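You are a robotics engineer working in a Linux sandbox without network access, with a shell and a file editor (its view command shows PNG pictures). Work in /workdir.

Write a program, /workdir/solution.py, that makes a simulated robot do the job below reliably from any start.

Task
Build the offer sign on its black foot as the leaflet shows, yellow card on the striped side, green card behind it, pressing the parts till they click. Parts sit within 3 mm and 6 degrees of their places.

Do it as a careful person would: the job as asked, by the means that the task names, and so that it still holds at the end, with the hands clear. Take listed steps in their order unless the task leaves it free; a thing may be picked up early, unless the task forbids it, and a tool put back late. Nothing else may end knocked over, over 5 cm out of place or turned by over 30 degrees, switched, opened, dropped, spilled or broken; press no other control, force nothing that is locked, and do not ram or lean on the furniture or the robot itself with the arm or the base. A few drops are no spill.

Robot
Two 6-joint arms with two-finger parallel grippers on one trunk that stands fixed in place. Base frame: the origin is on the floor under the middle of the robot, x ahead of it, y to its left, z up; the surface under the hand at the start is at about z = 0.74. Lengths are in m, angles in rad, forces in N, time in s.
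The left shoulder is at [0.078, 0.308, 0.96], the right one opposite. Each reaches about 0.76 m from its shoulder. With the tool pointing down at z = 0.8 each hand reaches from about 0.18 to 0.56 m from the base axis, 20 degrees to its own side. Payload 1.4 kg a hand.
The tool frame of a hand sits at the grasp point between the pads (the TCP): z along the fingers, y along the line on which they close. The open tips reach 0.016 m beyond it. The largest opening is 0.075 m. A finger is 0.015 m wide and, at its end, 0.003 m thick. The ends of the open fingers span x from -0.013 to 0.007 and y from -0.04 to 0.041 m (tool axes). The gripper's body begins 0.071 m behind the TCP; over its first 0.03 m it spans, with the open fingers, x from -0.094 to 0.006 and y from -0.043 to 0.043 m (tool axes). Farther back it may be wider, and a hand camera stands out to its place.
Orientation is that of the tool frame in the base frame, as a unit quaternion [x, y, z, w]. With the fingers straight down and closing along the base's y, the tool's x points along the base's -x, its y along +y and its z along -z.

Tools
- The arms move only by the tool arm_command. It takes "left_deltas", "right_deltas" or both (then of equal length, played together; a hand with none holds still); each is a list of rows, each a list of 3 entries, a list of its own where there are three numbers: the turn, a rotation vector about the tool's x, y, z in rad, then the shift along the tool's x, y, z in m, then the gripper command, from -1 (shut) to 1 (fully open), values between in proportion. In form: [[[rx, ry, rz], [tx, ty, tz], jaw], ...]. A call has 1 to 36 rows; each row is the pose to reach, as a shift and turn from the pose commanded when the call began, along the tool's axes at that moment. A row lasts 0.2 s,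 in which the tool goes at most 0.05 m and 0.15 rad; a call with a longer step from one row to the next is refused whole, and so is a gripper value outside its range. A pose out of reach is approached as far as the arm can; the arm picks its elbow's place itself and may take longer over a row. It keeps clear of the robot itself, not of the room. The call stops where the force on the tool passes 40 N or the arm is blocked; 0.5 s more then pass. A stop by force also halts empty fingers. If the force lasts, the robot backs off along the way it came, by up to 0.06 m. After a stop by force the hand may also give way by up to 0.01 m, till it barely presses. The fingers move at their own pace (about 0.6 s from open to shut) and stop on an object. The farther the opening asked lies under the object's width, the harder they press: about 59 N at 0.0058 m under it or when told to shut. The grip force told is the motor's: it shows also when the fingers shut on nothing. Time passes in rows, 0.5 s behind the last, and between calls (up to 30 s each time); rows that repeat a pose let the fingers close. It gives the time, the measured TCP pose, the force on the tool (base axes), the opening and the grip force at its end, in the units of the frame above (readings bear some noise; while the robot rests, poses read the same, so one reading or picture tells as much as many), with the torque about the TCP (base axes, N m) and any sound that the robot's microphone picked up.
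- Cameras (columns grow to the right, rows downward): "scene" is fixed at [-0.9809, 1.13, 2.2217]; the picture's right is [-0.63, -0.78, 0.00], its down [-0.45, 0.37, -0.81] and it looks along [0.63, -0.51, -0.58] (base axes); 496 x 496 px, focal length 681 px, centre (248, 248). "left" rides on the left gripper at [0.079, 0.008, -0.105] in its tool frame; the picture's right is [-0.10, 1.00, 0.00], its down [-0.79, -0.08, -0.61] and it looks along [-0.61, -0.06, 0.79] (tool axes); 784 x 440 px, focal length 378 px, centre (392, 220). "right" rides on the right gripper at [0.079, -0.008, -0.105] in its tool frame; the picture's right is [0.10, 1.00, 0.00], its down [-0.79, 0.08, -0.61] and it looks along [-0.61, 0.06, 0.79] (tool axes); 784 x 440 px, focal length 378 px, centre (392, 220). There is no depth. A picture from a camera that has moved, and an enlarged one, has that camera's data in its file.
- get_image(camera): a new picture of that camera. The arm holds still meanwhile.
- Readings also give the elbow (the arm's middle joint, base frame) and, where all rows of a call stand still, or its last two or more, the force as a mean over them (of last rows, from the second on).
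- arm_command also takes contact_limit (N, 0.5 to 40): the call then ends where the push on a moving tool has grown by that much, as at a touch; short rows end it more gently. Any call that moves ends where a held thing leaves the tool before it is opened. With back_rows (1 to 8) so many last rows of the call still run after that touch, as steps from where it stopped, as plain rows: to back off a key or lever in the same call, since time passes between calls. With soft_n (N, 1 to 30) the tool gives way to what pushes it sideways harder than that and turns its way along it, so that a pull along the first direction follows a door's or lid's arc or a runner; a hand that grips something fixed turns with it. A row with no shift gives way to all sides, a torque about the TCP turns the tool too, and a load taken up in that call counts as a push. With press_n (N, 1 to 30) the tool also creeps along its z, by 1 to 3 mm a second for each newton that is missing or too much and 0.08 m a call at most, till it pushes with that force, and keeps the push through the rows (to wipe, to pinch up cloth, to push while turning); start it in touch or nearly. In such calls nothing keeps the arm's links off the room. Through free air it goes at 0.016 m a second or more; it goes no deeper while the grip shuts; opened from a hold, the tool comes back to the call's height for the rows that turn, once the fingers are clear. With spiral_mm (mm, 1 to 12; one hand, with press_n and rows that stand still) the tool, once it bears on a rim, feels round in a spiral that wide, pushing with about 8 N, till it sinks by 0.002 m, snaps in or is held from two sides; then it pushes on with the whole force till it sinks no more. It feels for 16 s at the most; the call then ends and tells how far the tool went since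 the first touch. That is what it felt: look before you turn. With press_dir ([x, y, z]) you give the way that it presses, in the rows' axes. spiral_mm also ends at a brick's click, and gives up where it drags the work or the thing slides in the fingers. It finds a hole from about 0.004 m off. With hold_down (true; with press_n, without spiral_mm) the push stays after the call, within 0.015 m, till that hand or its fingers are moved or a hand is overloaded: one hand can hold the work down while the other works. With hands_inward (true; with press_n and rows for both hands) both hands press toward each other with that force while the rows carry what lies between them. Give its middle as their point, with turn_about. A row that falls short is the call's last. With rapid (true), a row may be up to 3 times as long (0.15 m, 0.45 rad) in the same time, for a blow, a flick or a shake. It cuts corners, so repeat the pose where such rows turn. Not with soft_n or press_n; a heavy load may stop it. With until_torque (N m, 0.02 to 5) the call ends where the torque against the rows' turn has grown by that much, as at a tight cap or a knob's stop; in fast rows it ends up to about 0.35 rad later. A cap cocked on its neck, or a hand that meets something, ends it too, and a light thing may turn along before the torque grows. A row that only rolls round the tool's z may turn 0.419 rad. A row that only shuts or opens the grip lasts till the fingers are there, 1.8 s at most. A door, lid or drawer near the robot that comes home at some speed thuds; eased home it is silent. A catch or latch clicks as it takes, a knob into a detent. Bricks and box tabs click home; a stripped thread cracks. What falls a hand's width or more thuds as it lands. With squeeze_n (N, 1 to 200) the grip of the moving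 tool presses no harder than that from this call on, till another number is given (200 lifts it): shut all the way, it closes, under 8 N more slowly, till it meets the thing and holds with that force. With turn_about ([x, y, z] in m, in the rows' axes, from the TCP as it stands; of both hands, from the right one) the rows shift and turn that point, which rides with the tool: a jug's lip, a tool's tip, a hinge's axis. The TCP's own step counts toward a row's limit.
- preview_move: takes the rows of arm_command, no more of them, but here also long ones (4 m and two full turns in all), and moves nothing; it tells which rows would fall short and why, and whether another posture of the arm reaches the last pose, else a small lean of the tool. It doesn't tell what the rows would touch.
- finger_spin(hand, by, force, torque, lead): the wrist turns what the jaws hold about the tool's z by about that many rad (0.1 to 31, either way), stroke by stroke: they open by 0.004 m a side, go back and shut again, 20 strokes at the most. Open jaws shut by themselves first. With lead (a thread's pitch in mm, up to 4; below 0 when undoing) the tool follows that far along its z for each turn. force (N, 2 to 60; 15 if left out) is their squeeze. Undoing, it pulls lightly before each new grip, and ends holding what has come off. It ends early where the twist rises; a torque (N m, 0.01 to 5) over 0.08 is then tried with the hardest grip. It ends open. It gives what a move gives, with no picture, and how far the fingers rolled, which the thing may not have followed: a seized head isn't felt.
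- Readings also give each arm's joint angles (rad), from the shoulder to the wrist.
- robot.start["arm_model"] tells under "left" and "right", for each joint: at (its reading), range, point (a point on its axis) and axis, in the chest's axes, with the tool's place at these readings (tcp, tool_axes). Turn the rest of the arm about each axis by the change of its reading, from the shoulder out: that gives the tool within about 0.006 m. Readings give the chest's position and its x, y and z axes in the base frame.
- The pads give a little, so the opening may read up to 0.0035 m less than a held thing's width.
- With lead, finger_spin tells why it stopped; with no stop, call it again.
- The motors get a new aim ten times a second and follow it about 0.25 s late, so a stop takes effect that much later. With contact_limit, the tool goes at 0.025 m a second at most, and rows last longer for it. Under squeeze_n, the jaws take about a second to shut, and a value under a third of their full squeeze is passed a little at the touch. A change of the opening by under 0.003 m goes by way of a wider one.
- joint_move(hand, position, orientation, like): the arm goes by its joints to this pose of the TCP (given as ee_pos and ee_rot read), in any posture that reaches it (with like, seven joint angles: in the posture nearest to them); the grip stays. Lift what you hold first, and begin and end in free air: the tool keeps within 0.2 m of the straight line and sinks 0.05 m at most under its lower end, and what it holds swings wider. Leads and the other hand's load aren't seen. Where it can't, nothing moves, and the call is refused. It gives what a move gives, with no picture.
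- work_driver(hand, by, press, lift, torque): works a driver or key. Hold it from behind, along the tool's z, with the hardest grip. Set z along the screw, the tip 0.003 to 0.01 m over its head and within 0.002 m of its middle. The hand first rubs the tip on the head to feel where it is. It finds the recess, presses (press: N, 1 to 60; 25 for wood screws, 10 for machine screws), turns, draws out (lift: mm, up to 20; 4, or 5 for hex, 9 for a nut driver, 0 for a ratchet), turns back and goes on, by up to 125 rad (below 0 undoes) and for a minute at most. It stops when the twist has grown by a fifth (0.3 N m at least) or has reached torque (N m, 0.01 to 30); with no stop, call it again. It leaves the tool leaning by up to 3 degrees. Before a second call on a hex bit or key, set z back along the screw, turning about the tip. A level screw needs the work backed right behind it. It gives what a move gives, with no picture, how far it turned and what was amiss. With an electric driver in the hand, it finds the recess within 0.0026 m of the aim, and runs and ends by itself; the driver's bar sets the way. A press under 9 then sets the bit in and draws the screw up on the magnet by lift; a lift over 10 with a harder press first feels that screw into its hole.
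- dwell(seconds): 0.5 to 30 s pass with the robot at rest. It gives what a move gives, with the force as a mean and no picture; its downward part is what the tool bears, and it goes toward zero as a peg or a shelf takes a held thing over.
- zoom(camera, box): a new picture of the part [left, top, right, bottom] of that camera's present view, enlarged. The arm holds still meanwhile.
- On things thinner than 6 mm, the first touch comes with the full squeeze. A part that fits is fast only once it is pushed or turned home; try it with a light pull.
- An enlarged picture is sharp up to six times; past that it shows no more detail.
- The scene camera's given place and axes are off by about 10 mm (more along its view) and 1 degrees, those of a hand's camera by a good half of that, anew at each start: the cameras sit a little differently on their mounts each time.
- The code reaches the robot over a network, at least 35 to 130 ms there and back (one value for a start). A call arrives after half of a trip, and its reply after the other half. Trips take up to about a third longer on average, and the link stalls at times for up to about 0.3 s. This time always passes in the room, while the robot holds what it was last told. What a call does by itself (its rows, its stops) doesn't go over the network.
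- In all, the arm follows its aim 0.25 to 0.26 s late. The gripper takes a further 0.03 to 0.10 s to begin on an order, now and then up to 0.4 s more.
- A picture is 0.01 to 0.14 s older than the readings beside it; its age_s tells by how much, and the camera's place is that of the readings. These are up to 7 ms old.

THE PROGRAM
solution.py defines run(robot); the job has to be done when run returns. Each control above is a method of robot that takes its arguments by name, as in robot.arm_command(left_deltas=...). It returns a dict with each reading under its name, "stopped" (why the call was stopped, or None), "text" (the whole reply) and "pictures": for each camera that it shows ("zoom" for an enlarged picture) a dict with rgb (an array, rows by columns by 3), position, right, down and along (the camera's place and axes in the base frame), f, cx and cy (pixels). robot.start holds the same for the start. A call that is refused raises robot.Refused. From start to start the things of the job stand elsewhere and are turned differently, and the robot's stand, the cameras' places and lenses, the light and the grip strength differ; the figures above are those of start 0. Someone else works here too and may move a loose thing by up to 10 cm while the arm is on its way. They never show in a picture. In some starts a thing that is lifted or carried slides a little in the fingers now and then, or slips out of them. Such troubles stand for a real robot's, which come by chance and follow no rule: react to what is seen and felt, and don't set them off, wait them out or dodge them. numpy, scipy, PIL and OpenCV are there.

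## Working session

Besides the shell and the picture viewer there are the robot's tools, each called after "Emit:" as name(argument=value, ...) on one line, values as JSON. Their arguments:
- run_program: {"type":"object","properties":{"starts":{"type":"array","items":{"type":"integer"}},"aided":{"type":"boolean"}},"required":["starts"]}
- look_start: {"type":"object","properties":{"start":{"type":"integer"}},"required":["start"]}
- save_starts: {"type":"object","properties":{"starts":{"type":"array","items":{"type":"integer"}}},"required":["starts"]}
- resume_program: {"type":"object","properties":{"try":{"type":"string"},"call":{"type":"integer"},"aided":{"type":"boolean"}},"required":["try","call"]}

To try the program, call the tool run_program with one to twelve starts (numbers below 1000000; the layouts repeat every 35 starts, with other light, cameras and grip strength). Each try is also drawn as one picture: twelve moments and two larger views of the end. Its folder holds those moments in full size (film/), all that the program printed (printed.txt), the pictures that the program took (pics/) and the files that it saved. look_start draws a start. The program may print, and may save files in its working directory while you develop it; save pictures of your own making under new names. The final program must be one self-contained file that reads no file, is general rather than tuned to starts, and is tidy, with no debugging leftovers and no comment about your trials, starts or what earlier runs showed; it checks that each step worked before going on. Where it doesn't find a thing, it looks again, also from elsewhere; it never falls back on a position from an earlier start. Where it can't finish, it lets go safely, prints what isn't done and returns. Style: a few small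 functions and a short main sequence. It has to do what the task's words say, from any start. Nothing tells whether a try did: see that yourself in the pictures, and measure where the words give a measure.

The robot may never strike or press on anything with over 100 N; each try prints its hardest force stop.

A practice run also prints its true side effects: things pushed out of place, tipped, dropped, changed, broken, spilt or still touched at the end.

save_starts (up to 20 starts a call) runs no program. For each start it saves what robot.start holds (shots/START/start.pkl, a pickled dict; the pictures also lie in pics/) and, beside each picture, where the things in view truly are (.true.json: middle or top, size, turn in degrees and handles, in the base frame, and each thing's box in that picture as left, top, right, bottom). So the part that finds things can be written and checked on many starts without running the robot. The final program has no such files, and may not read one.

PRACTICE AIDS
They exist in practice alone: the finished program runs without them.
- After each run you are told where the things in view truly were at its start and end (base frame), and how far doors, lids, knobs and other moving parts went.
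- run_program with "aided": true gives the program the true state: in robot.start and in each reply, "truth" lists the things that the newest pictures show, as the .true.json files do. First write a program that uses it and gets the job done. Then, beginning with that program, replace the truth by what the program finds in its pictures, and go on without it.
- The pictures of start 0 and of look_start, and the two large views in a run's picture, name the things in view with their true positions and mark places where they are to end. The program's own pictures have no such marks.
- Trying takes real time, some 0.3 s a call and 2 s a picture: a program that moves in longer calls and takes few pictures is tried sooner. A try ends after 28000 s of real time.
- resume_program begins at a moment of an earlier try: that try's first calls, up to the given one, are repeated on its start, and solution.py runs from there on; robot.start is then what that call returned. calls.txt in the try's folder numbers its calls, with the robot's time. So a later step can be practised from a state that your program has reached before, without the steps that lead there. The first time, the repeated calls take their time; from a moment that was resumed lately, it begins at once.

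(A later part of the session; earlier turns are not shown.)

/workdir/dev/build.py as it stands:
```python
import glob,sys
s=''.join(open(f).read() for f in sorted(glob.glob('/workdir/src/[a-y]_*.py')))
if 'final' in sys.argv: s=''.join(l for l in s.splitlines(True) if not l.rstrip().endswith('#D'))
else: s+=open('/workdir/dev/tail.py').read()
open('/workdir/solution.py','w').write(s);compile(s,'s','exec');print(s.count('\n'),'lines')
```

```bash
cd /workdir && cat src/i_job.py dev/tail.py dev/fall.py dev/falltest.py dev/exp4.py dev/lib.py
```

```text
# ---------------------------------------------------------------- looking

IN_HAND = spread(1.5, 0.3, 1.5, 0.5, 2, 0.5)
SLIDE = spread(6, 0.5, 6, 1, 10, 1)
PUSHED = spread(15, 15, 0.3, 0.1, 0.1, 10)
SEATED = spread(0.5, 0.5, 1, 0.8, 0.8, 1.5)
ASKEW = spread(1.5, 1.5, 5, 3, 3, 4)
FOOT_WEIGHT = 8.5
ATTEMPTS = 7


def corners(world, names, margin=0.008):
    points = np.vstack([apply(world.where(name), SHAPES[name].corners) for name in names])
    return np.vstack([points + margin * UP, points - margin * UP])


def look(rig, sides, names, framed=None):
    """Measures these things, each after what it rests on, in one picture from each of these hands."""
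    world, seen = rig.world, {}
    pictures = [rig.shoot(side, corners(world, framed or names)) for side in sides]
    for name in [thing for name in names for thing in world.stack(name)]:
        if name not in seen:
            base = world.base[name]
            seen[name] = rig.measure(pictures, name, SLIDE if base in SIDES else PUSHED if base is None else ASKEW)
    return seen


def survey(rig):
    world = rig.world
    for name, (place, doubt) in ON_BLOCK.items():
        world.put(name, 'block', pose(place), doubt)
    find(rig, list(BEACONS), at_least=2)
    look(rig, SIDES, list(ON_BLOCK), list(ON_BLOCK) + ['block'])
    rig.room.append((LEAFLET, pose((corners(world, world.scene())[:, 0].max() + 0.02, 0, 0))))


# ---------------------------------------------------------------- taking and moving

def highest(rig, side, tool, height):
    """The tool pose raised by this height, or by as much of it as the arm reaches."""
    while height > 0.01 and room(rig.world.joints_for(side, raised(tool, height))) < 0.02:
        height -= 0.005
    return raised(tool, height)


def rise(rig, side, height, pace=0.015):
    rig.glide(side, highest(rig, side, rig.world.where(side), height), pace)


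def close_on(rig, grasp):
    """Closes the hand on the part, looking at it on the way down."""
    world, side, name = rig.world, grasp.side, grasp.name
    planned = world.where(name)
    rig.tried.append(grasp)
    rig.travel(OTHER[side], HOME[OTHER[side]])
    rig.grip(side, min(OPEN, grasp.width + JAW_ROOM))
    rig.travel(side, world.joints_for(side, highest(rig, side, planned @ grasp.grip, 0.055)))
    for height in (0.022, 0.0, 0.0):
        seen = look(rig, [side], [name], world.stack(name)[-2:])
        distance, angle = gap(planned, world.where(name))
        if not any(seen.values()) or distance > 0.015 or angle > 12 * DEG:
            raise Trouble(f'the {name} is not where it was')
        tool = raised(world.where(name) @ grasp.grip, height)
        if gap(world.where(side), tool)[0] > 4 * MM:
            rig.glide(side, tool, 0.008)
        rig.settle(side, tool, 2 * MM if height else 0.8 * MM)
    rig.grip(side, 0.0)
    log('gripped', name, world.width[side])  #D
    if not -0.004 < world.width[side] - grasp.width < 0.002:
        raise Trouble(f'the fingers missed the {name}')
    world.put(name, side, inv(tool) @ world.where(name) @ inv(grasp.turn), IN_HAND)


def take(rig, grasp, lift=0.03):
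    close_on(rig, grasp)
    rig.weight[grasp.side] = FOOT_WEIGHT if grasp.name == 'foot' else 0.0
    rise(rig, grasp.side, lift, 0.008)
    look(rig, SIDES, [grasp.name])


def let_go(rig, name, base, local, doubt):
    world, side = rig.world, rig.world.carrier(name)
    rig.weight[side] = 0.0
    rig.drive(side, [world.joints[side]], hold=1)
    rig.grip(side, min(OPEN, world.width[side] + 0.016))
    world.put(name, base, local, doubt)
    rise(rig, side, 0.045, 0.01)


def put_down(rig, name, goal):
    """Sets the held part on the table."""
    world, side = rig.world, rig.world.carrier(name)
    rig.travel(side, world.joints_for(side, raised(goal, 0.02) @ inv(world.local[name])), 0.02)
    look(rig, [side], [name])
    tool = goal @ inv(world.local[name])
    rig.glide(side, raised(tool, 0.004), 0.008)
    rig.settle(side, raised(tool, 0.004), 1.5 * MM)
    rig.glide(side, raised(tool, -0.004), 0.002)
    let_go(rig, name, None, goal, 3 * ON_TABLE)
    if not look(rig, [side], [name])[name]:
        raise Trouble(f'the {name} does not stand where it was put')


def shift(rig, move):
    take(rig, move, 0.02)
    put_down(rig, move.name, move.goal)


# ---------------------------------------------------------------- setting a part

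def seat_of(world, name, height=0.0):
    return world.where(PARTS[name].mate) @ raised(PARTS[name].seat, height)


def offset(world, name):
    """The part's twist away from its seat."""
    return to_twist(inv(seat_of(world, name)) @ world.where(name))


def over_seat(world, name, height):
    """The tool pose that holds the part at this height over its seat."""
    return seat_of(world, name, height) @ inv(world.local[name])


def watch(rig, name):
    """Both cameras measure the part and its mate."""
    mate = PARTS[name].mate
    seen = look(rig, SIDES, [mate, name])
    log('  off', name, (offset(rig.world, name) / spread(1, 1, 1, 1, 1, 1)).round(2),  #D
        (np.sqrt(np.diag(rig.world.between(PARTS[name].mate, name)[1])) / spread(1, 1, 1, 1, 1, 1)).round(2))  #D
    for thing in (mate, name):
        if not seen[thing]:
            raise Trouble(f'the {thing} is not seen where it should be')


def bring(rig, name):
    """Holds the part over its place, and posts the other hand's camera to watch."""
    world, part, side = rig.world, PARTS[name], rig.world.carrier(name)
    rig.travel(side, world.joints_for(side, over_seat(world, name, part.clear + 0.014)), 0.03)
    points = np.vstack([apply(world.where(thing), SHAPES[thing].dots[::3]) for thing in (name, part.mate)])
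    points = points[abs(points[:, 2] - world.where(name)[2, 3] + 0.007) < 0.04]
    rig.grip(OTHER[side], OPEN)
    rig.travel(OTHER[side], plan_watch(rig, OTHER[side], points, [world.where(side + ' camera')[:3, 3] - points.mean(0)]))
    world.loosen(name, 0.5 * IN_HAND)
    watch(rig, name)
    rig.glide(side, over_seat(world, name, part.clear + 0.008), 0.005)
    rig.settle(name, seat_of(world, name, part.clear + 0.008), 1.5 * MM)


def sink(rig, name, heights, trim, pace):
    """Aims the held part at these heights over its seat, with a trim for the joints; gives the height that it gets to."""
    world, side = rig.world, rig.world.carrier(name)
    rig.drive(side, [rig.joints_for(side, over_seat(world, name, height)) + trim for height in heights], pace, hold=1)
    log('  sink' if len(heights) == 1 else '    swoop', round(heights[-1] / MM, 1), (offset(world, name) / spread(1, 1, 1, 1, 1, 1)).round(2), np.round(LAST[side + '_contact_force'], 1), (trim / DEG).round(2))  #D
    return offset(world, name)[2]


def line_up(rig, name, trim, aside):
    """Lowers the part to just over the opening, trimming the command until both cameras see it arrive there.

    It always comes from above, so that the joints' friction is the same as on its way in.
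    """
    world, part, side = rig.world, PARTS[name], rig.world.carrier(name)
    hover = part.entry + 0.0025

    def miss():
        off = offset(world, name) - np.r_[aside, hover, 0, 0, 0]
        return max(norm(off[:2]) + part.span * abs(off[5]), 0.3 * abs(off[2]), 0.04 * norm(off[3:5]))
    for k in range(14):
        sink(rig, name, (hover + 0.008, hover), trim, 0.002)
        if miss() < part.play * (1.2 + k / 8) or k % 5 == 4:
            watch(rig, name)
            if miss() < part.play * (1 + k / 8):
                break
        goal = seat_of(world, name, hover) @ pose((*aside, 0)) @ inv(world.local[name])
        trim = trim + 0.6 * (world.joints_for(side, goal) - world.joints[side])
    return trim


def enter(rig, name):
    """Lowers the part lightly into the opening; where it lands on the rim, it tries again, more and more widely."""
    part, trim = PARTS[name], np.zeros(6)
    for k in range(12):
        trim = line_up(rig, name, trim, 0.1 * MM * k * np.array([np.cos(2.4 * k), np.sin(2.4 * k)]))
        if sink(rig, name, [part.entry - 0.006], trim, 0.7 * MM) < part.entry - 0.0028:
            return trim
        rig.world.loosen(name, 0.15 * IN_HAND)
    raise Trouble(f'the {name} would not go in')


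def slide_down(rig, name, trim):
    part = PARTS[name]
    for height in np.linspace(part.entry - 0.007, part.short, int((part.entry - part.short) / 0.009) + 1)[1:]:
        if sink(rig, name, [height], trim, 0.003) > height + 0.011:
            raise Trouble(f'the {name} jams')


def latched(rig, name):
    """Whether all catches up to this part's have been heard to shut."""
    return rig.catches >= sum(PARTS[step].snaps for step in STEPS[:STEPS.index(name) + 1])


def press(rig, name):
    """Pushes the held part straight down, harder and harder till it clicks; one without a catch only lightly."""
    world, side, part = rig.world, rig.world.carrier(name), PARTS[name]
    q = rig.joints_for(side, over_seat(world, name, part.short))
    for force in (5, 9, 14, 20) if part.snaps else () if part.short else (4,):
        if part.snaps and latched(rig, name):
            break
        rig.drive(side, [rig.pushing(side, q, -force, world.where(name)[:3, 3])], 0.003, hold=2)
        log('  press', force, (offset(world, name) / spread(1, 1, 1, 1, 1, 1)).round(2), LAST[side + '_mean force'], rig.catches)  #D
    rig.drive(side, [world.joints[side]], 0.006)


def is_seated(world, name, high=0.002):
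    off = offset(world, name)
    return world.base[name] == PARTS[name].mate and norm(off[:2]) < 0.0025 and abs(off[2]) < high and norm(off[3:]) < 5 * DEG


# ---------------------------------------------------------------- the job

def best_grasp(rig, name, lift):
    grasp = Grasp(rig, rig.world.scene(), name, seat_of(rig.world, name), lift)
    if grasp.cost == np.inf:
        raise Trouble(f'no way to take hold of the {name}')
    log('STEP', name, round(grasp.cost, 1), grasp.side, grasp.grip[:3, 3], round(np.arctan2(-grasp.grip[2, 0], -grasp.grip[2, 2]) / DEG))  #D
    return grasp


def fetch(rig, name):
    """Takes the part in a grip with which it can be set, if need be after standing it somewhere else."""
    world, lift = rig.world, PARTS[name].clear + 0.015
    if world.base[name] is None and Grasp(rig, world.scene(), name, seat_of(world, name), lift).cost == np.inf:
        shift(rig, plan_stopover(rig, name, seat_of(world, name)))
    take(rig, best_grasp(rig, name, lift), max(0.03, lift - offset(world, name)[2]) if world.base[name] == PARTS[name].mate else 0.03)


def back_off(rig):
    """Draws both hands up and away; a hand that holds a part keeps it."""
    world = rig.world
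    for side in SIDES:
        name = rig.held(side)
        if name and world.width[side] < 0.15 * rig.tried[-1].width:
            world.forget(name)
            name, rig.weight[side] = None, 0.0
        if not name and not rig.jaw[side]:
            rig.grip(side, min(OPEN, world.width[side] + 0.016))
        if clearance(world.arm(side), placed(world.scene(name))) < 0.02 or name in STEPS:
            inserted = name in STEPS and norm(offset(world, name)[:2]) < 0.01
            rise(rig, side, max(0.02, PARTS[name].clear + 0.02 - offset(world, name)[2]) if inserted else 0.045, 0.006)


def recover(rig, name):
    """Backs off and finds the part and the foot anew."""
    world = rig.world
    back_off(rig)
    roots = {world.stack(thing)[0] for thing in (name, 'foot')}
    find(rig, [root for root in BEACONS if root in roots and not world.carrier(root)])


def persist(rig, step, name):
    """Does a step; after a mishap it recovers and tries again."""
    for attempt in range(ATTEMPTS):
        try:
            if attempt:
                recover(rig, name)
            return step(rig, name)
        except Trouble as trouble:
            log('TROUBLE', name, trouble)  #D
            if attempt == ATTEMPTS - 1:
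                raise


def place_foot(rig, name):
    if rig.world.carrier(name):
        put_down(rig, name, rig.tried[-1].goal)
    elif move := plan_foot(rig):
        shift(rig, move)


def add_part(rig, name):
    world, part = rig.world, PARTS[name]
    if is_seated(world, name, high=0.006):
        close_on(rig, best_grasp(rig, name, 0.03))
    else:
        if not world.carrier(name):
            fetch(rig, name)
        bring(rig, name)
        slide_down(rig, name, enter(rig, name))
    press(rig, name)
    let_go(rig, name, part.mate, part.seat, SEATED)
    watch(rig, name)
    log('SET', name, rig.catches)  #D
    if not is_seated(world, name) or part.snaps and not latched(rig, name):
        raise Trouble(f'the {name} is not home')


def run(robot):
    rig = Rig(robot)
    survey(rig)
    persist(rig, place_foot, 'foot')
    for name in STEPS:
        persist(rig, add_part, name)
    for side in SIDES:
        rig.travel(side, HOME[side])


# ---- development only
import pickle, time, traceback
np.set_printoptions(precision=3, suppress=True, linewidth=200)
CALLS, LINES, LAST, SHOWN = [], [], {}, []
def log(*a):
    LINES.append(f'[{len(CALLS)}] ' + ' '.join(str(x) for x in a))
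def show(rig, picture, name, fit):
    log('    fit', picture.side[0], f'f{picture.f:.0f}', name, fit and f'q{fit.quality:.2f} sh{fit.share:.2f} n{fit.outline.count} su{fit.surprise:.0f} e{rig.world.joints[picture.side][2]:.2f}')
    if 'KEEP' in globals() and fit: SHOWN.append((len(CALLS), picture, name, fit.outline.pixels, fit.quality))
class Tap:
    def __init__(s, robot):
        s.r, s.start, s.Refused = robot, robot.start, robot.Refused
    def __getattr__(s, name):
        def call(**k):
            r = getattr(s.r, name)(**k)
            LAST.update(r)
            CALLS.append((name, k, {a: ({c: {x: y for x, y in p.items() if x != 'rgb'} for c, p in b.items()} if a == 'pictures' else b) for a, b in r.items()}))
            extra = [l for l in r['text'].split('\n') if not l.startswith(('time_s', 'left_', 'right_', 'chest', 'left joints', 'right joints'))]
            if name == 'arm_command' and (extra or r['stopped']): log('TEXT', r['stopped'], extra)
            return r
        return call
real_run = run
def run(robot):
    t0 = time.process_time()
    try:
        real_run(Tap(robot))
    except Exception:
        log(traceback.format_exc()); print('CRASH', traceback.format_exc()[-300:])
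    log('cpu', round(time.process_time() - t0))
    if 'KEEP' not in globals():
        open('log.txt', 'w').write('\n'.join(LINES) + '\n')
        pickle.dump((robot.start, CALLS), open('calls.pkl', 'wb'))
def ground_points(camera, picture, pixels, height=0.0):
    """Where the rays through these pixels come down to this height over the table."""
    rays = picture.rays(pixels) @ camera[:3, :3].T
    return camera[:3, 3] + rays * (TABLE + height - camera[2, 3]) / np.minimum(rays[..., 2:], -0.01)


def strays(rig, picture, masks, name, near):
    """The pixels of the largest patches near that place that are neither bare table nor a known thing."""
    world, square = rig.world, np.ones((3, 3))
    camera, bare = world.where(picture.side + ' camera'), masks['table'].astype(np.uint8)
    top = cv2.fillConvexPoly(np.zeros_like(bare), cv2.convexHull(np.argwhere(cv2.erode(bare, square, iterations=4))[:, ::-1].astype(np.int32)), 1)
    y, x = np.nonzero(top > bare)
    points, scene = ground_points(camera, picture, np.c_[x, y]), world.scene()
    keep = norm(points[:, :2] - near[:2]) < 0.25
    for thing, T in scene.items():
        own = masks[HUES[name]][y, x] & (thing == 'block' or thing == 'foot' and name != 'frame')
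        keep[keep & ~own] = ~hidden(points[keep & ~own], camera[:3, 3], [(SHAPES[thing], T)], 3 * MM)
    keep[keep] = ~hidden(points[keep], camera[:3, 3], world.arm('left') + world.arm('right') + rig.room[2:], 2 * MM)
    mask = np.zeros_like(bare)
    mask[y[keep], x[keep]] = 1
    mask = cv2.morphologyEx(mask, cv2.MORPH_OPEN, square)
    count, labels = cv2.connectedComponents(cv2.dilate(mask, square, iterations=3))
    found = [np.argwhere((labels == k) & (mask > 0))[:, ::-1] for k in range(1, count)]
    return sorted([patch for patch in found if len(patch) > 120], key=lambda patch: norm(ground_points(camera, picture, patch.mean(0))[:2] - near[:2]) - 0.003 * len(patch) ** 0.5)[:3]


def lying_poses(rig, picture, masks, name, patch):
    """Poses, found by a random search, in which the part would cover the patch and no bare table."""
    shape, random, camera = SHAPES[name], np.random.default_rng(0), rig.world.where(picture.side + ' camera')
    dots = np.vstack([shape.corners[ConvexHull(shape.corners).vertices], random.choice(shape.dots, 50)]) - shape.centre
    ways = np.array([(np.cos(a), np.sin(a)) for a in np.arange(24) * 15 * DEG]).T
    extents = random.choice(patch, 60) @ ways
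    inland = cv2.distanceTransform(cv2.erode(masks['table'].astype(np.uint8), np.ones((2, 2))), cv2.DIST_L2, 3)

    def judge(guesses):
        turned = dots @ Rotation.from_quat(guesses[:, :4]).as_matrix().transpose(0, 2, 1)
        height = -turned[..., 2:].min(1)
        middles = ground_points(camera, picture, guesses[:, 4:], height)
        at = picture.pixels(apply(inv(camera), turned + middles[:, None])).clip(0, picture.size - 1)
        spilt = inland[at[..., 1].astype(int), at[..., 0].astype(int)]
        left_out = (extents - (at @ ways).max(1)[:, None]).max(2)
        return spilt.clip(0, 15).mean(1) + 2 * left_out.clip(0, 15).mean(1) + 4 * height[:, 0], middles
    guesses = np.c_[unit(random.normal(size=(1500, 4))), random.normal(patch.mean(0), 10, (1500, 2))]
    costs = judge(guesses)[0]
    for step in np.geomspace(1, 0.08, 70):
        trials = guesses + step * random.normal(size=guesses.shape) * (0.12, 0.12, 0.12, 0.12, 8, 8)
        trial_costs = judge(trials)[0]
        guesses, costs = np.where((trial_costs < costs)[:, None], trials, guesses), np.minimum(costs, trial_costs)
        best = np.argsort(costs)[:max(150, int(0.95 * len(costs)))]
        guesses, costs = guesses[best], costs[best]
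    poses = []
    for guess, middle in zip(guesses, judge(guesses)[1]):
        T = pose(middle, Rotation.from_quat(guess[:4]).as_rotvec()) @ pose(-shape.centre)
        if len(poses) < 40 and all(gap(T @ turn, other)[1] > 8 * DEG for other in poses for turn in PARTS[name].turns):
            poses.append(T)
    return poses
exec(open('dev/lib.py').read())
from scipy.spatial import ConvexHull
log=show=lambda *a:None
if 'strays' not in globals():
    exec(open('dev/fall.py').read())
    COLOURS['black']=((-0.6,-0.7,-9),(-0.05,-0.1,-0.55))
    HUES={'stem':'white','rail':'white','green card':'white','yellow card':'white','arrow':'red','star':'orange','frame':'black'}
I=[]
for s,k,name in [(0,0,'stem'),(0,1,'frame'),(0,0,'star'),(0,1,'green card'),(8,0,'arrow'),(8,1,'yellow card'),(24,0,'green card'),(24,1,'arrow'),(24,1,'frame'),(24,0,'rail'),(24,1,'green card'),(0,1,'yellow card')]:
    d=pickle.load(open(f'runs/036_start{s}/drops.pkl','rb'))[k];rig=Rig.__new__(Rig);rig.world=World();vars(rig.world).update(d['world']);rig.room=[(TABLE_TOP,np.eye(4)),(TRUNK,np.eye(4))];W=rig.world
    for n in STEPS:W.forget(n)
    p=Picture(d['side'],d['full']);m=colour_masks(p);t=d['truth'][name];c=np.array(t['centre']);t0=time.time();cam=W.where(p.side+' camera')
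    P=strays(rig,p,m,name,c)[:1]
    if not P:print(name,'no patch');continue
    rad=SHAPES[name].radius;patch=P[0];patch=patch[norm(ground_points(cam,p,patch,c[2]-TABLE)-c)<rad*1.05]
    if len(patch)<50:print(name,'small');continue
    starts=lying_poses(rig,p,m,name,patch);t1=time.time()
    z=Picture(d['side'],d['zooms'][name]);sl=spread(6,6,8,6,6,6)
    fit,T=recognise(rig,z,name,starts,sl)
    if not fit:print(name,'no fit');continue
    F=cam@fit.T;print(s,k,name,len(starts),f'{t1-t0:.1f}s {time.time()-t1:.1f}s q{fit.quality:.2f} sh{fit.share:.2f} rank',[i for i,x in enumerate(starts) if x is T],'tilt',round(np.arccos(F[2,2])/DEG),t['tilt'],((apply(F,SHAPES[name].centre)-c)/MM).round())
    I.append(np.ascontiguousarray(draw(z,[fit.outline])[::-1,::-1]))
sheet(I,3,0.65)

NAMES={'sign foot':'foot','sign stem':'stem','pointer arrow':'arrow','top rail':'rail','sale star':'star','card frame':'frame','yellow offer card':'yellow card','green offer card':'green card','parts block':'block'}
def real_run(robot):
    rig = Rig(robot); world = rig.world
    survey(rig)
    rnd = np.random.default_rng(int(abs(robot.start['left_ee_pos'][0]) * 1e4))
    drops = {}
    for name in ['stem', 'arrow', 'rail', 'star', 'green card', 'yellow card', 'frame']:
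        try:
            scene = world.scene()
            g = Grasp(rig, scene, name, raised(scene[name], 0.002), 0.03)
            take(rig, g); side = g.side
            T = world.where(name); share = rnd.uniform(0.1, 1.0)
            for _ in range(30):
                goal = T.copy(); goal[:3, 3] += share * (world.where('foot')[:3, 3] - T[:3, 3]) * (1, 1, 0) + np.r_[rnd.normal(0, 0.04, 2), rnd.uniform(0.06, 0.16)]
                goal = goal @ pose(turn=rnd.normal(0, 1, 3) * (0.25, 0.25, 0.6))
                q = world.joints_for(side, goal @ inv(world.local[name]))
                if room(q) > 0.1 and goal[0, 3] > 0.3: break
            rig.travel(side, q)
            drops[name] = world.where(name)
            rig.grip(side, OPEN); world.forget(name)
            rise(rig, side, 0.03)
        except Trouble as t:
            log('TROUBLE', name, t); back_off(rig)
    data = []
    for k, (x, y, z, yaw, tilt) in enumerate(LOOKOUTS[:3:2]):
        for side, s in (('right', -1), ('left', 1)):
            rig.travel(OTHER[side], HOME[OTHER[side]])
            rig.travel(side, solve_arm(side, pointing((x, s * y, z), -s * yaw * DEG, tilt * DEG)))
            r = robot.get_image(camera=side); full = r['pictures'][side]
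            for name in ('foot', 'block'): rig.measure([Picture(side, full)], name, PUSHED)
            truth = {NAMES[t['name']]: t for t in (r['truth']['things'] if isinstance(r['truth'], dict) else r['truth']) if t['name'] in NAMES}
            zooms = {}
            for name in drops:
                if name in truth:
                    c = np.array(truth[name]['centre']); rad = SHAPES[name].radius + 0.015
                    rig.shoot(side, c + rad * np.r_[np.eye(3), -np.eye(3)]); zooms[name] = list(LAST['pictures'].values())[0]
            data.append(dict(side=side, full=full, zooms=zooms, truth=truth, world=copy.deepcopy(vars(world)), drops=drops))
    pickle.dump(data, open('drops.pkl', 'wb'))
import glob,pickle,sys,os,time
for f in sorted(glob.glob('/workdir/src/[a-y]_*.py')): exec(compile(open(f).read(),f,'exec'))
from PIL import Image
np.set_printoptions(precision=2,suppress=True,linewidth=170)
NAMES={'sign foot':'foot','sign stem':'stem','pointer arrow':'arrow','top rail':'rail','sale star':'star','card frame':'frame','yellow offer card':'yellow card','green offer card':'green card','parts block':'block'}
def truth_pose(t):
    n=NAMES[t['name']];T=yawed(t['yaw']*DEG,[*t['centre'][:2],t['foot_top_z'][0]])
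    if n=='arrow':T=T@pose((-.0265,0,0))
    return T
def draw(pic,outs,gam=.7):
    im=(255*(pic.rgb/255)**gam).astype(np.uint8).copy()
    for o in outs:
        for p in o.pixels: cv2.circle(im,tuple(np.round(p*16).astype(int)),12,(0,255,255),-1,cv2.LINE_AA,4)
    return im
def sheet(I,cols=2,scale=1.,out='/workdir/dev/v.png'):
    I=[cv2.resize(i,None,fx=scale,fy=scale,interpolation=cv2.INTER_AREA) for i in I];I+=[I[0]*0]*(-len(I)%cols)
    Image.fromarray(np.vstack([np.hstack(I[k:k+cols]) for k in range(0,len(I),cols)])).save(out)
```

```bash
cd /workdir && python3 dev/build.py && cat dev/sum.py dev/lg.sh dev/ed.py
```

```text
1517 lines
"""sum.py N: short account of the last N runs"""
import sys,glob,re,os
runs=[a for a in sys.argv[1:] if not a.isdigit()] or sorted(glob.glob('/workdir/runs/*'),key=os.path.getmtime)[-int(sys.argv[1]):]
for d in sorted(runs):
    out=[];pecks=0;lines=open(d+'/log.txt').read().split('\n');first=None
    for l in lines:
        m=re.match(r'\[(\d+)\] +(.*)',l)
        if not m:
            if 'Error' in l or 'Trouble:' in l: out.append('!!'+l[:110])
            continue
        c,t=m[1],m[2]
        if t.startswith('STEP'):
            w=re.match(r'STEP (.*?) ([\d.]+) (\w)\w+ \[(.*)\] (-?\d+)',t);out.append(f'| {w[1][:5]}@{c} {w[2]}{w[3]}{w[5]}');pecks=0;first=None
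        elif t.startswith('sink'):
            h=t.split()[1];first=first or h;pecks+=h==first
        elif t.startswith('SET'): out.append(f'x{pecks}')
        elif t.startswith('press') and float(t.split()[1])>5: out.append('P'+t.split()[1])
        elif t.startswith('shifted'): out.append(f'~{t[8:13]}@{c}')
        elif t.startswith(('TROUBLE','NOTE')): out.append(f'\n   <{c} {t[:130]}>')
        elif t.startswith('TEXT') and "['heard: snap']" not in t: out.append(f'\n   <{c} {t[5:150]}>')
        elif t.startswith('gripped foot'): out.append('footmove')
        elif t.startswith('path') and float(t.split()[-1])>0: out.append(f'tight{t.split()[-1]}@{c}')
        elif t.startswith('cpu'): out.append(f'| {c} calls cpu {t[4:]}')
    print(os.path.basename(d),' '.join(out))
# lg.sh run from to [pattern]
awk -F'[][]' -v a=$2 -v b=$3 '$2>=a && $2<=b' runs/$1/log.txt | grep -E "${4:-.}" | cut -c1-${W:-200}
def sub(p,*pairs):
    p='/workdir/'+p;s=open(p).read()
    for a,b in zip(pairs[::2],pairs[1::2]):
        assert s.count(a)==1,(p,s.count(a),a)
        s=s.replace(a,b)
    open(p,'w').write(s)
def cut(p,a,b,new):
    p='/workdir/'+p;s=open(p).read();i=s.index(a);j=s.index(b,i) if b else len(s)
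    open(p,'w').write(s[:i]+new+s[j:])
```

Emit:
run_program(starts=[17,18,19,20,21,22,25,27,28,29])

```text
start 17: the program ran to its end; ended at 578 s after 327 calls; force stops 0; side effects: none; picture: runs/037_start17/film.png
truly, at the start (base frame, m): sign foot middle [0.512, -0.107, 0.757], turned -101.0 degrees; pointer arrow middle [0.292, 0.124, 0.751], turned 4.0 degrees; green offer card middle [0.413, 0.057, 0.782], turned -78.0 degrees; yellow offer card middle [0.457, 0.066, 0.782], turned -78.0 degrees; sign stem middle [0.375, -0.143, 0.784], turned -106.0 degrees; card frame middle [0.519, 0.079, 0.817], turned -78.0 degrees; top rail middle [0.408, -0.208, 0.75], turned -175.0 degrees; sale star middle [0.604, -0.173, 0.771], turned 88.0 degrees; parts block middle [0.47, 0.069, 0.758], turned -78.0 degrees; number two block middle [0.56, -0.444, 0.756], turned -85.0 degrees; number nine block middle [0.56, -0.507, 0.756], turned -94.0 degrees
truly, at the end (base frame, m): sign foot middle [0.326, -0.047, 0.757], turned -61.0 degrees; pointer arrow middle [0.339, -0.071, 0.785], turned -61.0 degrees; green offer card middle [0.33, -0.045, 0.892], turned -61.0 degrees; yellow offer card middle [0.322, -0.049, 0.892], turned -61.0 degrees; sign stem middle [0.326, -0.047, 0.8], turned -61.0 degrees; card frame middle [0.326, -0.047, 0.884], turned -61.0 degrees; top rail middle [0.326, -0.047, 0.94], turned -61.0 degrees; sale star middle [0.326, -0.047, 0.973], turned 119.0 degrees; number two block middle [0.56, -0.444, 0.756], turned -85.0 degrees; number nine block middle [0.56, -0.507, 0.756], turned -94.0 degrees; number seven block middle [0.56, -0.57, 0.756], turned -99.0 degrees

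start 18: the program ran to its end; ended at 835 s after 495 calls; force stops 0; side effects: none; picture: runs/037_start18/film.png
truly, at the start (base frame, m): sign foot middle [0.581, -0.145, 0.757], turned -98.0 degrees; pointer arrow middle [0.404, -0.011, 0.751], turned -129.0 degrees; green offer card middle [0.487, 0.063, 0.782], turned -89.0 degrees; yellow offer card middle [0.532, 0.064, 0.782], turned -89.0 degrees; sign stem middle [0.465, -0.186, 0.784], turned -79.0 degrees; card frame middle [0.596, 0.065, 0.817], turned -89.0 degrees; top rail middle [0.425, -0.13, 0.75], turned -174.0 degrees; sale star middle [0.405, -0.278, 0.771], turned -45.0 degrees; number two block middle [0.61, -0.444, 0.756], turned -85.0 degrees
truly, at the end (base frame, m): sign foot middle [0.366, 0.089, 0.757], turned -165.0 degrees; pointer arrow middle [0.341, 0.083, 0.785], turned -165.0 degrees; green offer card middle [0.367, 0.086, 0.892], turned 15.0 degrees; yellow offer card middle [0.366, 0.094, 0.892], turned -165.0 degrees; sign stem middle [0.366, 0.089, 0.8], turned -76.0 degrees; card frame middle [0.366, 0.089, 0.884], turned -165.0 degrees; top rail middle [0.366, 0.089, 0.94], turned -165.0 degrees; sale star middle [0.366, 0.089, 0.973], turned 15.0 degrees; parts block middle [0.546, 0.064, 0.758], turned -89.0 degrees
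CRASH solution.py", line 1481, in run
    persist(rig, add_part, name)
    ~~~~~~~^^^^^^^^^^^^^^^^^^^^^
  File "solution.py", line 1445, in persist
    return step(rig, name)
  File "solution.py", line 1473, in add_part
    raise Trouble(f'the {name} is not home')
<run_path>.Trouble: the star is not home

start 19: the program ran to its end; ended at 801 s after 434 calls; force stops 0; side effects: none; picture: runs/037_start19/film.png
truly, at the start (base frame, m): sign foot middle [0.534, -0.089, 0.757], turned -19.0 degrees; pointer arrow middle [0.322, -0.055, 0.751], turned -168.0 degrees; green offer card middle [0.415, 0.093, 0.782], turned -85.0 degrees; yellow offer card middle [0.46, 0.096, 0.782], turned -85.0 degrees; sign stem middle [0.433, -0.058, 0.784], turned -69.0 degrees; card frame middle [0.523, 0.101, 0.817], turned -85.0 degrees; top rail middle [0.359, -0.253, 0.75], turned -115.0 degrees; sale star middle [0.388, -0.129, 0.771], turned 31.0 degrees; parts block middle [0.474, 0.097, 0.758], turned -85.0 degrees; number two block middle [0.56, -0.394, 0.756], turned -85.0 degrees; number nine block middle [0.56, -0.457, 0.756], turned -94.0 degrees; number three block middle [0.632, -0.394, 0.756], turned -91.0 degrees; number six block middle [0.632, -0.457, 0.756], turned -94.0 degrees
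truly, at the end (base frame, m): sign foot middle [0.309, 0.065, 0.757], turned 89.0 degrees; pointer arrow middle [0.309, 0.091, 0.785], turned 89.0 degrees; green offer card middle [0.305, 0.065, 0.892], turned -92.0 degrees; yellow offer card middle [0.313, 0.065, 0.892], turned -92.0 degrees; sign stem middle [0.309, 0.065, 0.8], turned -1.0 degrees; card frame middle [0.309, 0.065, 0.884], turned -92.0 degrees; top rail middle [0.309, 0.065, 0.94], turned -91.0 degrees; sale star middle [0.309, 0.065, 0.973], turned 89.0 degrees; number nine block middle [0.56, -0.457, 0.756], turned -94.0 degrees; number two block middle [0.56, -0.394, 0.756], turned -85.0 degrees; number seven block middle [0.56, -0.52, 0.756], turned -99.0 degrees

start 20: the program ran to its end; ended at 652 s after 346 calls; force stops 0; side effects: none; picture: runs/037_start20/film.png
truly, at the start (base frame, m): sign foot middle [0.575, -0.003, 0.757], turned -86.0 degrees; pointer arrow middle [0.352, 0.075, 0.751], turned 73.0 degrees; green offer card middle [0.459, 0.153, 0.782], turned -82.0 degrees; yellow offer card middle [0.503, 0.159, 0.782], turned -82.0 degrees; sign stem middle [0.465, -0.103, 0.784], turned -101.0 degrees; card frame middle [0.566, 0.168, 0.817], turned -82.0 degrees; top rail middle [0.377, -0.055, 0.75], turned 104.0 degrees; sale star middle [0.48, -0.024, 0.771], turned -177.0 degrees; parts block middle [0.517, 0.161, 0.758], turned -82.0 degrees; number two block middle [0.61, -0.344, 0.756], turned -85.0 degrees
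truly, at the end (base frame, m): sign foot middle [0.39, -0.204, 0.757], turned -16.0 degrees; pointer arrow middle [0.414, -0.212, 0.785], turned -16.0 degrees; green offer card middle [0.391, -0.2, 0.892], turned 165.0 degrees; yellow offer card middle [0.388, -0.208, 0.892], turned -16.0 degrees; sign stem middle [0.39, -0.204, 0.8], turned -106.0 degrees; card frame middle [0.39, -0.204, 0.884], turned 164.0 degrees; top rail middle [0.39, -0.204, 0.94], turned 164.0 degrees; sale star middle [0.39, -0.204, 0.973], turned 164.0 degrees

start 21: the program ran to its end; ended at 693 s after 390 calls; force stops 0; side effects: none; picture: runs/037_start21/film.png
truly, at the start (base frame, m): sign foot middle [0.553, 0.035, 0.757], turned -114.0 degrees; pointer arrow middle [0.281, 0.258, 0.751], turned 52.0 degrees; green offer card middle [0.481, 0.226, 0.782], turned -90.0 degrees; yellow offer card middle [0.526, 0.225, 0.782], turned -90.0 degrees; sign stem middle [0.396, 0.013, 0.784], turned -66.0 degrees; card frame middle [0.59, 0.225, 0.817], turned -90.0 degrees; top rail middle [0.41, -0.172, 0.75], turned 26.0 degrees; sale star middle [0.394, 0.098, 0.771], turned 27.0 degrees; number two block middle [0.56, -0.294, 0.756], turned -85.0 degrees; number nine block middle [0.56, -0.357, 0.756], turned -94.0 degrees; number three block middle [0.632, -0.294, 0.756], turned -91.0 degrees; number seven block middle [0.56, -0.42, 0.756], turned -99.0 degrees; parts block middle [0.54, 0.225, 0.758], turned -90.0 degrees; number six block middle [0.632, -0.357, 0.756], turned -94.0 degrees
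truly, at the end (base frame, m): sign foot middle [0.303, -0.092, 0.757], turned -90.0 degrees; pointer arrow middle [0.302, -0.118, 0.785], turned -90.0 degrees; green offer card middle [0.307, -0.092, 0.892], turned -91.0 degrees; yellow offer card middle [0.299, -0.092, 0.892], turned -91.0 degrees; sign stem middle [0.303, -0.092, 0.8], turned 0.0 degrees; card frame middle [0.303, -0.092, 0.884], turned -91.0 degrees; top rail middle [0.303, -0.092, 0.94], turned 89.0 degrees; sale star middle [0.303, -0.092, 0.973], turned 90.0 degrees; number seven block middle [0.56, -0.42, 0.756], turned -99.0 degrees; number nine block middle [0.56, -0.357, 0.756], turned -94.0 degrees; number two block middle [0.56, -0.294, 0.756], turned -85.0 degrees

start 22: the program ran to its end; ended at 582 s after 336 calls; force stops 0; side effects: none; picture: runs/037_start22/film.png
truly, at the start (base frame, m): sign foot middle [0.465, -0.032, 0.757], turned 99.0 degrees; pointer arrow middle [0.278, 0.189, 0.751], turned -150.0 degrees; green offer card middle [0.411, 0.145, 0.782], turned -82.0 degrees; yellow offer card middle [0.455, 0.152, 0.782], turned -82.0 degrees; sign stem middle [0.338, -0.064, 0.784], turned -103.0 degrees; card frame middle [0.518, 0.161, 0.817], turned -82.0 degrees; top rail middle [0.267, 0.072, 0.75], turned 80.0 degrees; sale star middle [0.324, -0.009, 0.771], turned 123.0 degrees; parts block middle [0.469, 0.154, 0.758], turned -82.0 degrees; number two block middle [0.51, -0.344, 0.756], turned -85.0 degrees; number nine block middle [0.51, -0.407, 0.756], turned -94.0 degrees; number three block middle [0.582, -0.344, 0.756], turned -91.0 degrees; number six block middle [0.582, -0.407, 0.756], turned -94.0 degrees; number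 seven block middle [0.51, -0.47, 0.756], turned -99.0 degrees
truly, at the end (base frame, m): sign foot middle [0.406, -0.012, 0.757], turned 105.0 degrees; pointer arrow middle [0.399, 0.013, 0.785], turned 105.0 degrees; green offer card middle [0.402, -0.013, 0.892], turned -75.0 degrees; sign stem middle [0.406, -0.012, 0.8], turned -165.0 degrees; card frame middle [0.406, -0.012, 0.884], turned -75.0 degrees; top rail middle [0.406, -0.012, 0.94], turned 105.0 degrees; sale star middle [0.406, -0.012, 0.973], turned 105.0 degrees; number nine block middle [0.51, -0.407, 0.756], turned -94.0 degrees; number seven block middle [0.51, -0.47, 0.756], turned -99.0 degrees; number two block middle [0.51, -0.344, 0.756], turned -85.0 degrees; number six block middle [0.582, -0.407, 0.756], turned -94.0 degrees; number one block middle [0.582, -0.47, 0.756], turned -83.0 degrees; number three block middle [0.582, -0.344, 0.756], turned -91.0 degrees

start 25: the program ran to its end; ended at 508 s after 306 calls; force stops 0; side effects: none; picture: runs/037_start25/film.png
truly, at the start (base frame, m): sign foot middle [0.507, -0.108, 0.757], turned -78.0 degrees; pointer arrow middle [0.284, 0.074, 0.751], turned 120.0 degrees; green offer card middle [0.422, 0.064, 0.782], turned -92.0 degrees; yellow offer card middle [0.467, 0.062, 0.782], turned -92.0 degrees; sign stem middle [0.454, -0.242, 0.784], turned -115.0 degrees; card frame middle [0.53, 0.06, 0.817], turned -92.0 degrees; top rail middle [0.358, -0.092, 0.75], turned 173.0 degrees; sale star middle [0.253, -0.049, 0.771], turned -112.0 degrees; parts block middle [0.48, 0.062, 0.758], turned -92.0 degrees; number two block middle [0.51, -0.444, 0.756], turned -85.0 degrees; offer sign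 leaflet middle [0.723, -0.134, 0.873], turned -93.0 degrees; number nine block middle [0.51, -0.507, 0.756], turned -94.0 degrees; number six block middle [0.582, -0.507, 0.756], turned -94.0 degrees
truly, at the end (base frame, m): sign foot middle [0.34, -0.183, 0.757], turned -16.0 degrees; pointer arrow middle [0.365, -0.191, 0.785], turned -16.0 degrees; green offer card middle [0.341, -0.18, 0.892], turned 164.0 degrees; yellow offer card middle [0.339, -0.188, 0.892], turned 164.0 degrees; sign stem middle [0.34, -0.183, 0.8], turned -106.0 degrees; card frame middle [0.34, -0.183, 0.884], turned 164.0 degrees; top rail middle [0.34, -0.183, 0.94], turned 164.0 degrees; sale star middle [0.34, -0.183, 0.973], turned 164.0 degrees; number two block middle [0.51, -0.444, 0.756], turned -85.0 degrees; number nine block middle [0.51, -0.507, 0.756], turned -94.0 degrees; number seven block middle [0.51, -0.57, 0.756], turned -99.0 degrees; number three block middle [0.582, -0.444, 0.756], turned -91.0 degrees; number six block middle [0.582, -0.507, 0.756], turned -94.0 degrees

start 27: the program ran to its end; ended at 621 s after 367 calls; force stops 0; side effects: none; picture: runs/037_start27/film.png
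truly, at the start (base frame, m): sign foot middle [0.586, -0.063, 0.757], turned 162.0 degrees; pointer arrow middle [0.365, 0.197, 0.751], turned 77.0 degrees; green offer card middle [0.504, 0.139, 0.782], turned -82.0 degrees; yellow offer card middle [0.549, 0.146, 0.782], turned -82.0 degrees; sign stem middle [0.39, -0.004, 0.784], turned -66.0 degrees; card frame middle [0.612, 0.154, 0.817], turned -82.0 degrees; top rail middle [0.316, 0.073, 0.75], turned 88.0 degrees; sale star middle [0.471, -0.04, 0.771], turned 93.0 degrees; parts block middle [0.562, 0.147, 0.758], turned -82.0 degrees; number two block middle [0.61, -0.344, 0.756], turned -85.0 degrees
truly, at the end (base frame, m): sign foot middle [0.355, -0.093, 0.757], turned 150.0 degrees; pointer arrow middle [0.332, -0.08, 0.785], turned 150.0 degrees; green offer card middle [0.353, -0.097, 0.892], turned -30.0 degrees; yellow offer card middle [0.357, -0.09, 0.892], turned -31.0 degrees; sign stem middle [0.355, -0.093, 0.8], turned -30.0 degrees; card frame middle [0.355, -0.093, 0.884], turned 150.0 degrees; top rail middle [0.355, -0.093, 0.94], turned 150.0 degrees; sale star middle [0.355, -0.093, 0.973], turned -31.0 degrees

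start 28: the program ran to its end; ended at 528 s after 297 calls; force stops 0; side effects: none; picture: runs/037_start28/film.png
truly, at the start (base frame, m): sign foot middle [0.487, -0.105, 0.757], turned -109.0 degrees; pointer arrow middle [0.316, -0.092, 0.751], turned -96.0 degrees; green offer card middle [0.384, 0.059, 0.782], turned -87.0 degrees; yellow offer card middle [0.429, 0.061, 0.782], turned -87.0 degrees; sign stem middle [0.388, -0.079, 0.784], turned -95.0 degrees; card frame middle [0.493, 0.064, 0.817], turned -87.0 degrees; top rail middle [0.324, -0.265, 0.75], turned -97.0 degrees; sale star middle [0.458, -0.283, 0.771], turned -50.0 degrees; number two block middle [0.56, -0.444, 0.756], turned -85.0 degrees; parts block middle [0.443, 0.062, 0.758], turned -87.0 degrees; number nine block middle [0.56, -0.507, 0.756], turned -94.0 degrees
truly, at the end (base frame, m): sign foot middle [0.487, -0.105, 0.757], turned -109.0 degrees; pointer arrow middle [0.478, -0.13, 0.785], turned -109.0 degrees; green offer card middle [0.49, -0.106, 0.892], turned -109.0 degrees; yellow offer card middle [0.482, -0.103, 0.892], turned -109.0 degrees; card frame middle [0.487, -0.105, 0.884], turned -109.0 degrees; top rail middle [0.487, -0.105, 0.94], turned -109.0 degrees; sale star middle [0.487, -0.105, 0.973], turned 71.0 degrees; number two block middle [0.56, -0.444, 0.756], turned -85.0 degrees; number nine block middle [0.56, -0.507, 0.756], turned -94.0 degrees; number seven block middle [0.56, -0.57, 0.756], turned -99.0 degrees

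start 29: the program ran to its end; ended at 249 s after 135 calls; force stops 0; side effects: none; picture: runs/037_start29/film.png
truly, at the start (base frame, m): sign foot middle [0.487, -0.157, 0.757], turned 2.0 degrees; pointer arrow middle [0.276, 0.042, 0.751], turned -112.0 degrees; green offer card middle [0.399, 0.06, 0.782], turned -101.0 degrees; yellow offer card middle [0.443, 0.052, 0.782], turned -101.0 degrees; sign stem middle [0.343, -0.132, 0.784], turned -117.0 degrees; card frame middle [0.505, 0.04, 0.817], turned -101.0 degrees; top rail middle [0.373, -0.282, 0.75], turned 82.0 degrees; sale star middle [0.465, -0.076, 0.771], turned -173.0 degrees; number two block middle [0.51, -0.444, 0.756], turned -85.0 degrees; number nine block middle [0.51, -0.507, 0.756], turned -94.0 degrees; number three block middle [0.582, -0.444, 0.756], turned -91.0 degrees; number six block middle [0.582, -0.507, 0.756], turned -94.0 degrees; number seven block middle [0.51, -0.57, 0.756], turned -99.0 degrees; parts block middle [0.456, 0.049, 0.758], turned -101.0 degrees; offer sign leaflet middle [0.697, -0.082, 0.873], turned -91.0 degrees; number one block middle [0.582, -0.57, 0.756], turned -83.0 degrees
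truly, at the end (base frame, m): sign foot middle [0.492, -0.171, 0.757], turned -166.0 degrees; pointer arrow middle [0.466, -0.178, 0.785], turned -166.0 degrees; green offer card middle [0.399, 0.06, 0.782], turned -101.0 degrees; yellow offer card middle [0.443, 0.052, 0.782], turned -101.0 degrees; sign stem middle [0.492, -0.171, 0.8], turned -166.0 degrees; card frame middle [0.505, 0.04, 0.817], turned -101.0 degrees; top rail middle [0.373, -0.282, 0.75], turned 82.0 degrees; sale star middle [0.465, -0.076, 0.771], turned -173.0 degrees; parts block middle [0.456, 0.049, 0.758], turned -101.0 degrees; offer sign leaflet middle [0.697, -0.082, 0.873], turned -91.0 degrees
CRASH or(side, start @ from_twist(step * s)) for s in shares], pace, hold=1)
                      ~~~~~~~~~~~~~~~^^^^^^^^^^^^^^^^^^^^^^^^^^^^^^^^^^^^
  File "solution.py", line 750, in joints_for
    raise Trouble(f'the {side} arm cannot reach there')
<run_path>.Trouble: the right arm cannot reach there
```

```bash
cd /workdir && python3 dev/sum.py 10
```

```text
037_start17 
   <20 TROUBLE foot the foot is not where it was> footmove | stem@47 1.0r20 x1 | arrow@81 5.5r-10 x1 | frame@129 3.9l25 tight0.3@129 ~frame@148 x1 | green@166 1.3l25 ~frame@211 x1 | yello@211 4.0l45 x1 | rail@253 1.7r20 x1 | star@291 7.3r35 x1 | 327 calls cpu 107
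037_start18 ~green@19 ~yello@19 footmove | stem@43 1.0r25 x1 | arrow@78 2.4r25 ~stem@107 x1 | frame@124 7.8l35 tight3.2@124 ~frame@128 
   <128 TROUBLE frame the frame is not where it was> | frame@145 8.9l30 x1 | green@180 2.7l25 x1 | yello@228 5.5r55 x1 | rail@270 1.5r30 x1 | star@309 2.7r35 
   <334 None ['heard: pop']> ~rail@339 x1 
   <339 TROUBLE star the star is not home> | star@345 2.2l25 P9 P14 P20 x0 
   <365 TROUBLE star the star is not home> | star@371 3.2l40 P9 P14 P20 x0 
   <390 TROUBLE star the star is not home> | star@397 3.4r50 P9 P14 P20 x0 
   <416 TROUBLE star the star is not home> | star@422 3.7l25 P9 P14 P20 x0 
   <442 TROUBLE star the star is not home> | star@448 3.6l10 P9 P14 P20 x0 
   <468 TROUBLE star the star is not home> | star@474 3.8r35 P9 P14 P20 x0 
   <495 TROUBLE star the star is not home> !!<run_path>.Trouble: the star is not home | 495 calls cpu 123
037_start19 footmove | stem@43 1.0r25 x1 | arrow@77 2.8l20 x1 | frame@117 4.2l25 tight2.6@119 ~frame@136 ~stem@141 
   <227 TROUBLE frame the frame would not go in> ~stem@256 x19 | green@295 1.8l20 ~green@299 x1 | yello@335 4.9r40 ~yello@341 x1 | rail@373 1.4r25 tight3.2@387 x1 | star@402 1.4r25 tight1.8@402 tight1.6@416 x1 tight3.9@432 | 434 calls cpu 120
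037_start20 footmove | stem@41 1.2r20 x1 | arrow@74 2.4r20 x1 | frame@117 8.5l40 tight0.9@117 ~frame@121 x1 | green@160 5.7r50 
   <164 TROUBLE green card the green card is not where it was> | green@170 7.0l60 
   <174 TROUBLE green card the green card is not where it was> | green@180 7.4r50 
   <183 TROUBLE green card the green card is not where it was> | green@189 8.0r65 x1 | yello@232 7.8l60 x1 | rail@282 3.0r10 x1 | star@313 1.9r20 x1 | 346 calls cpu 101
037_start21 footmove | stem@41 1.2r20 x1 | arrow@73 4.5l5 tight4.2@89 x9 | frame@202 7.4l25 tight3.1@202 tight0.5@204 ~frame@206 x1 | green@238 2.2l30 tight1.9@256 x1 | yello@279 5.2l40 tight1.5@295 x1 | rail@321 1.3r20 ~frame@354 x1 | star@354 1.9r30 x1 | 390 calls cpu 110
037_start22 footmove | stem@47 1.1r20 tight0.5@59 x1 | arrow@78 3.7l10 ~stem@114 x1 | frame@131 4.2l25 tight1.6@133 x1 | green@167 2.5l30 ~frame@191 x1 | yello@207 4.7l35 x1 | rail@260 1.8l30 x1 | star@295 2.3l35 tight6.0@309 
   <309 TROUBLE star no free way for the left arm> x1 | 336 calls cpu 105
037_start25 footmove | stem@42 1.1r20 x1 | arrow@75 2.6r20 ~stem@100 x1 | frame@114 7.5l30 tight1.1@114 x1 | green@149 1.6r25 x1 | yello@198 4.6r40 ~frame@233 x1 | rail@246 1.3r15 x1 | star@275 2.5r15 x1 | 306 calls cpu 90
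037_start27 footmove 
   <32 stopped in row 1 (right hand): the held thing left the tool; the commanded pose is now the measured one ['stopped in row 1 (right hand): the held> 
   <32 TROUBLE foot the right arm was stopped: stopped in row 1 (right hand): the held thing left the tool; the commanded pose is now the> footmove ~foot@58 | stem@65 1.0r25 ~foot@97 x1 | arrow@97 2.7l25 x1 | frame@145 8.3l35 tight1.2@147 x1 | green@189 2.3l30 x1 | yello@239 4.3l35 x1 | rail@288 1.3l25 ~frame@317 x1 | star@331 2.4r20 x1 | 367 calls cpu 103
037_start28 | stem@19 1.0r20 x1 | arrow@51 3.0r25 x2 | frame@117 7.2r30 tight0.9@119 ~frame@121 x1 | green@153 3.1r35 ~green@159 x1 | yello@195 5.8r35 x1 | rail@235 2.3r25 x1 | star@264 2.9r35 x1 | 297 calls cpu 87
037_start29 footmove | stem@39 1.5r20 ~foot@65 x2 | arrow@79 2.0r35 x1 | frame@129 6.3r25 tight1.9@131 
   <135 TROUBLE frame the right arm is up against something> 
   <135 TROUBLE frame the right arm cannot reach there> 
   <135 TROUBLE frame the right arm cannot reach there> 
   <135 TROUBLE frame the right arm cannot reach there> 
   <135 TROUBLE frame the right arm cannot reach there> 
   <135 TROUBLE frame the right arm cannot reach there> 
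   <135 TROUBLE frame the right arm cannot reach there> !!<run_path>.Trouble: the right arm cannot reach there | 135 calls cpu 65
```

```bash
cd /workdir && W=170 sh dev/lg.sh 037_start18 326 366 'sink|press|TEXT|off|SET|TROUBLE|swoop' ; echo; W=170 sh dev/lg.sh 037_start29 128 136 | head -50
```

```text
[327]   off star [ 0.23 -1.3  20.83  0.21 -0.28  0.03] [0.21 0.21 0.17 0.38 0.25 0.36]
[329]     swoop 11.3 [ 0.36 -0.48  9.34  0.29 -0.24  0.07] [1.1 0.8 0.6] [0. 0. 0. 0. 0. 0.]
[331]   off star [ 0.14 -0.36  9.31  0.22 -0.16  0.1 ] [0.18 0.17 0.16 0.32 0.19 0.3 ]
[332]   sink 2.8 [ 0.57  0.35  2.32  0.34 -0.21  0.01] [ 0.5  0.5 -0.3] [0. 0. 0. 0. 0. 0.]
[333] TEXT None ['heard: snap']
[333]   press 5 [ 0.9  -0.42 -0.25 -0.03 -0.38  0.1 ] [-1.15, -2.35, 3.82] 4
[334] TEXT None ['heard: pop']
[339]   off star [-0.06 -0.06  0.39 -0.63  0.01 -0.18] [0.31 0.27 0.21 0.41 0.26 0.39]
[339] SET star 3
[339] TROUBLE star the star is not home
[356]   press 5 [ 0.34 -0.25 -1.47 -0.22 -0.02 -0.07] [0.36, -0.63, 5.47] 3
[357]   press 9 [ 0.81 -0.41 -1.96 -0.34 -0.22  0.01] [1.08, -0.95, 9.34] 3
[358]   press 14 [ 2.31 -0.84 -2.68 -0.39 -0.56 -0.21] [0.19, 0.08, 11.7] 3
[359]   press 20 [ 3.02 -1.83 -3.59 -0.65 -0.75 -0.19] [0.61, -0.12, 19.28] 3
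[365]   off star [ 0.04  0.03  0.2  -0.39  0.16 -0.14] [0.41 0.19 0.49 0.38 0.36 0.3 ]
[365] SET star 3
[365] TROUBLE star the star is not home

[129]     fit r f556 foot q0.76 sh0.33 n233 su1 e1.89
[129]     fit l f1444 stem q0.73 sh0.19 n79 su0 e1.71
[129]     fit r f556 stem q0.73 sh0.67 n184 su0 e1.89
[129]     fit l f1444 arrow q0.77 sh0.59 n241 su0 e1.71
[129]     fit r f556 arrow q0.68 sh0.64 n197 su0 e1.89
[129]   off arrow [ 0.27 -0.13 -0.1   0.02 -0.04 -0.07] [0.17 0.2  0.21 0.4  0.31 0.37]
[129] SET arrow 1
[129] STEP frame 6.3 right [0.    0.    0.029] 25
[129]   path left 0 162 0.0
[131]   path right 167 168 1.9
[133]     fit r f378 block q0.69 sh0.10 n46 su12 e0.38
[133]     fit r f378 frame q0.62 sh0.89 n367 su2 e0.38
[134]     settle [2.36 0.92 5.66] 0.76
[135]     settle [-1.25 -2.01 -5.33] 0.94
[135] TROUBLE frame the right arm is up against something
[135] TROUBLE frame the right arm cannot reach there
[135] TROUBLE frame the right arm cannot reach there
[135] TROUBLE frame the right arm cannot reach there
[135] TROUBLE frame the right arm cannot reach there
[135] TROUBLE frame the right arm cannot reach there
[135] TROUBLE frame the right arm cannot reach there
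[135] Traceback (most recent call last):
[135] cpu 65
```

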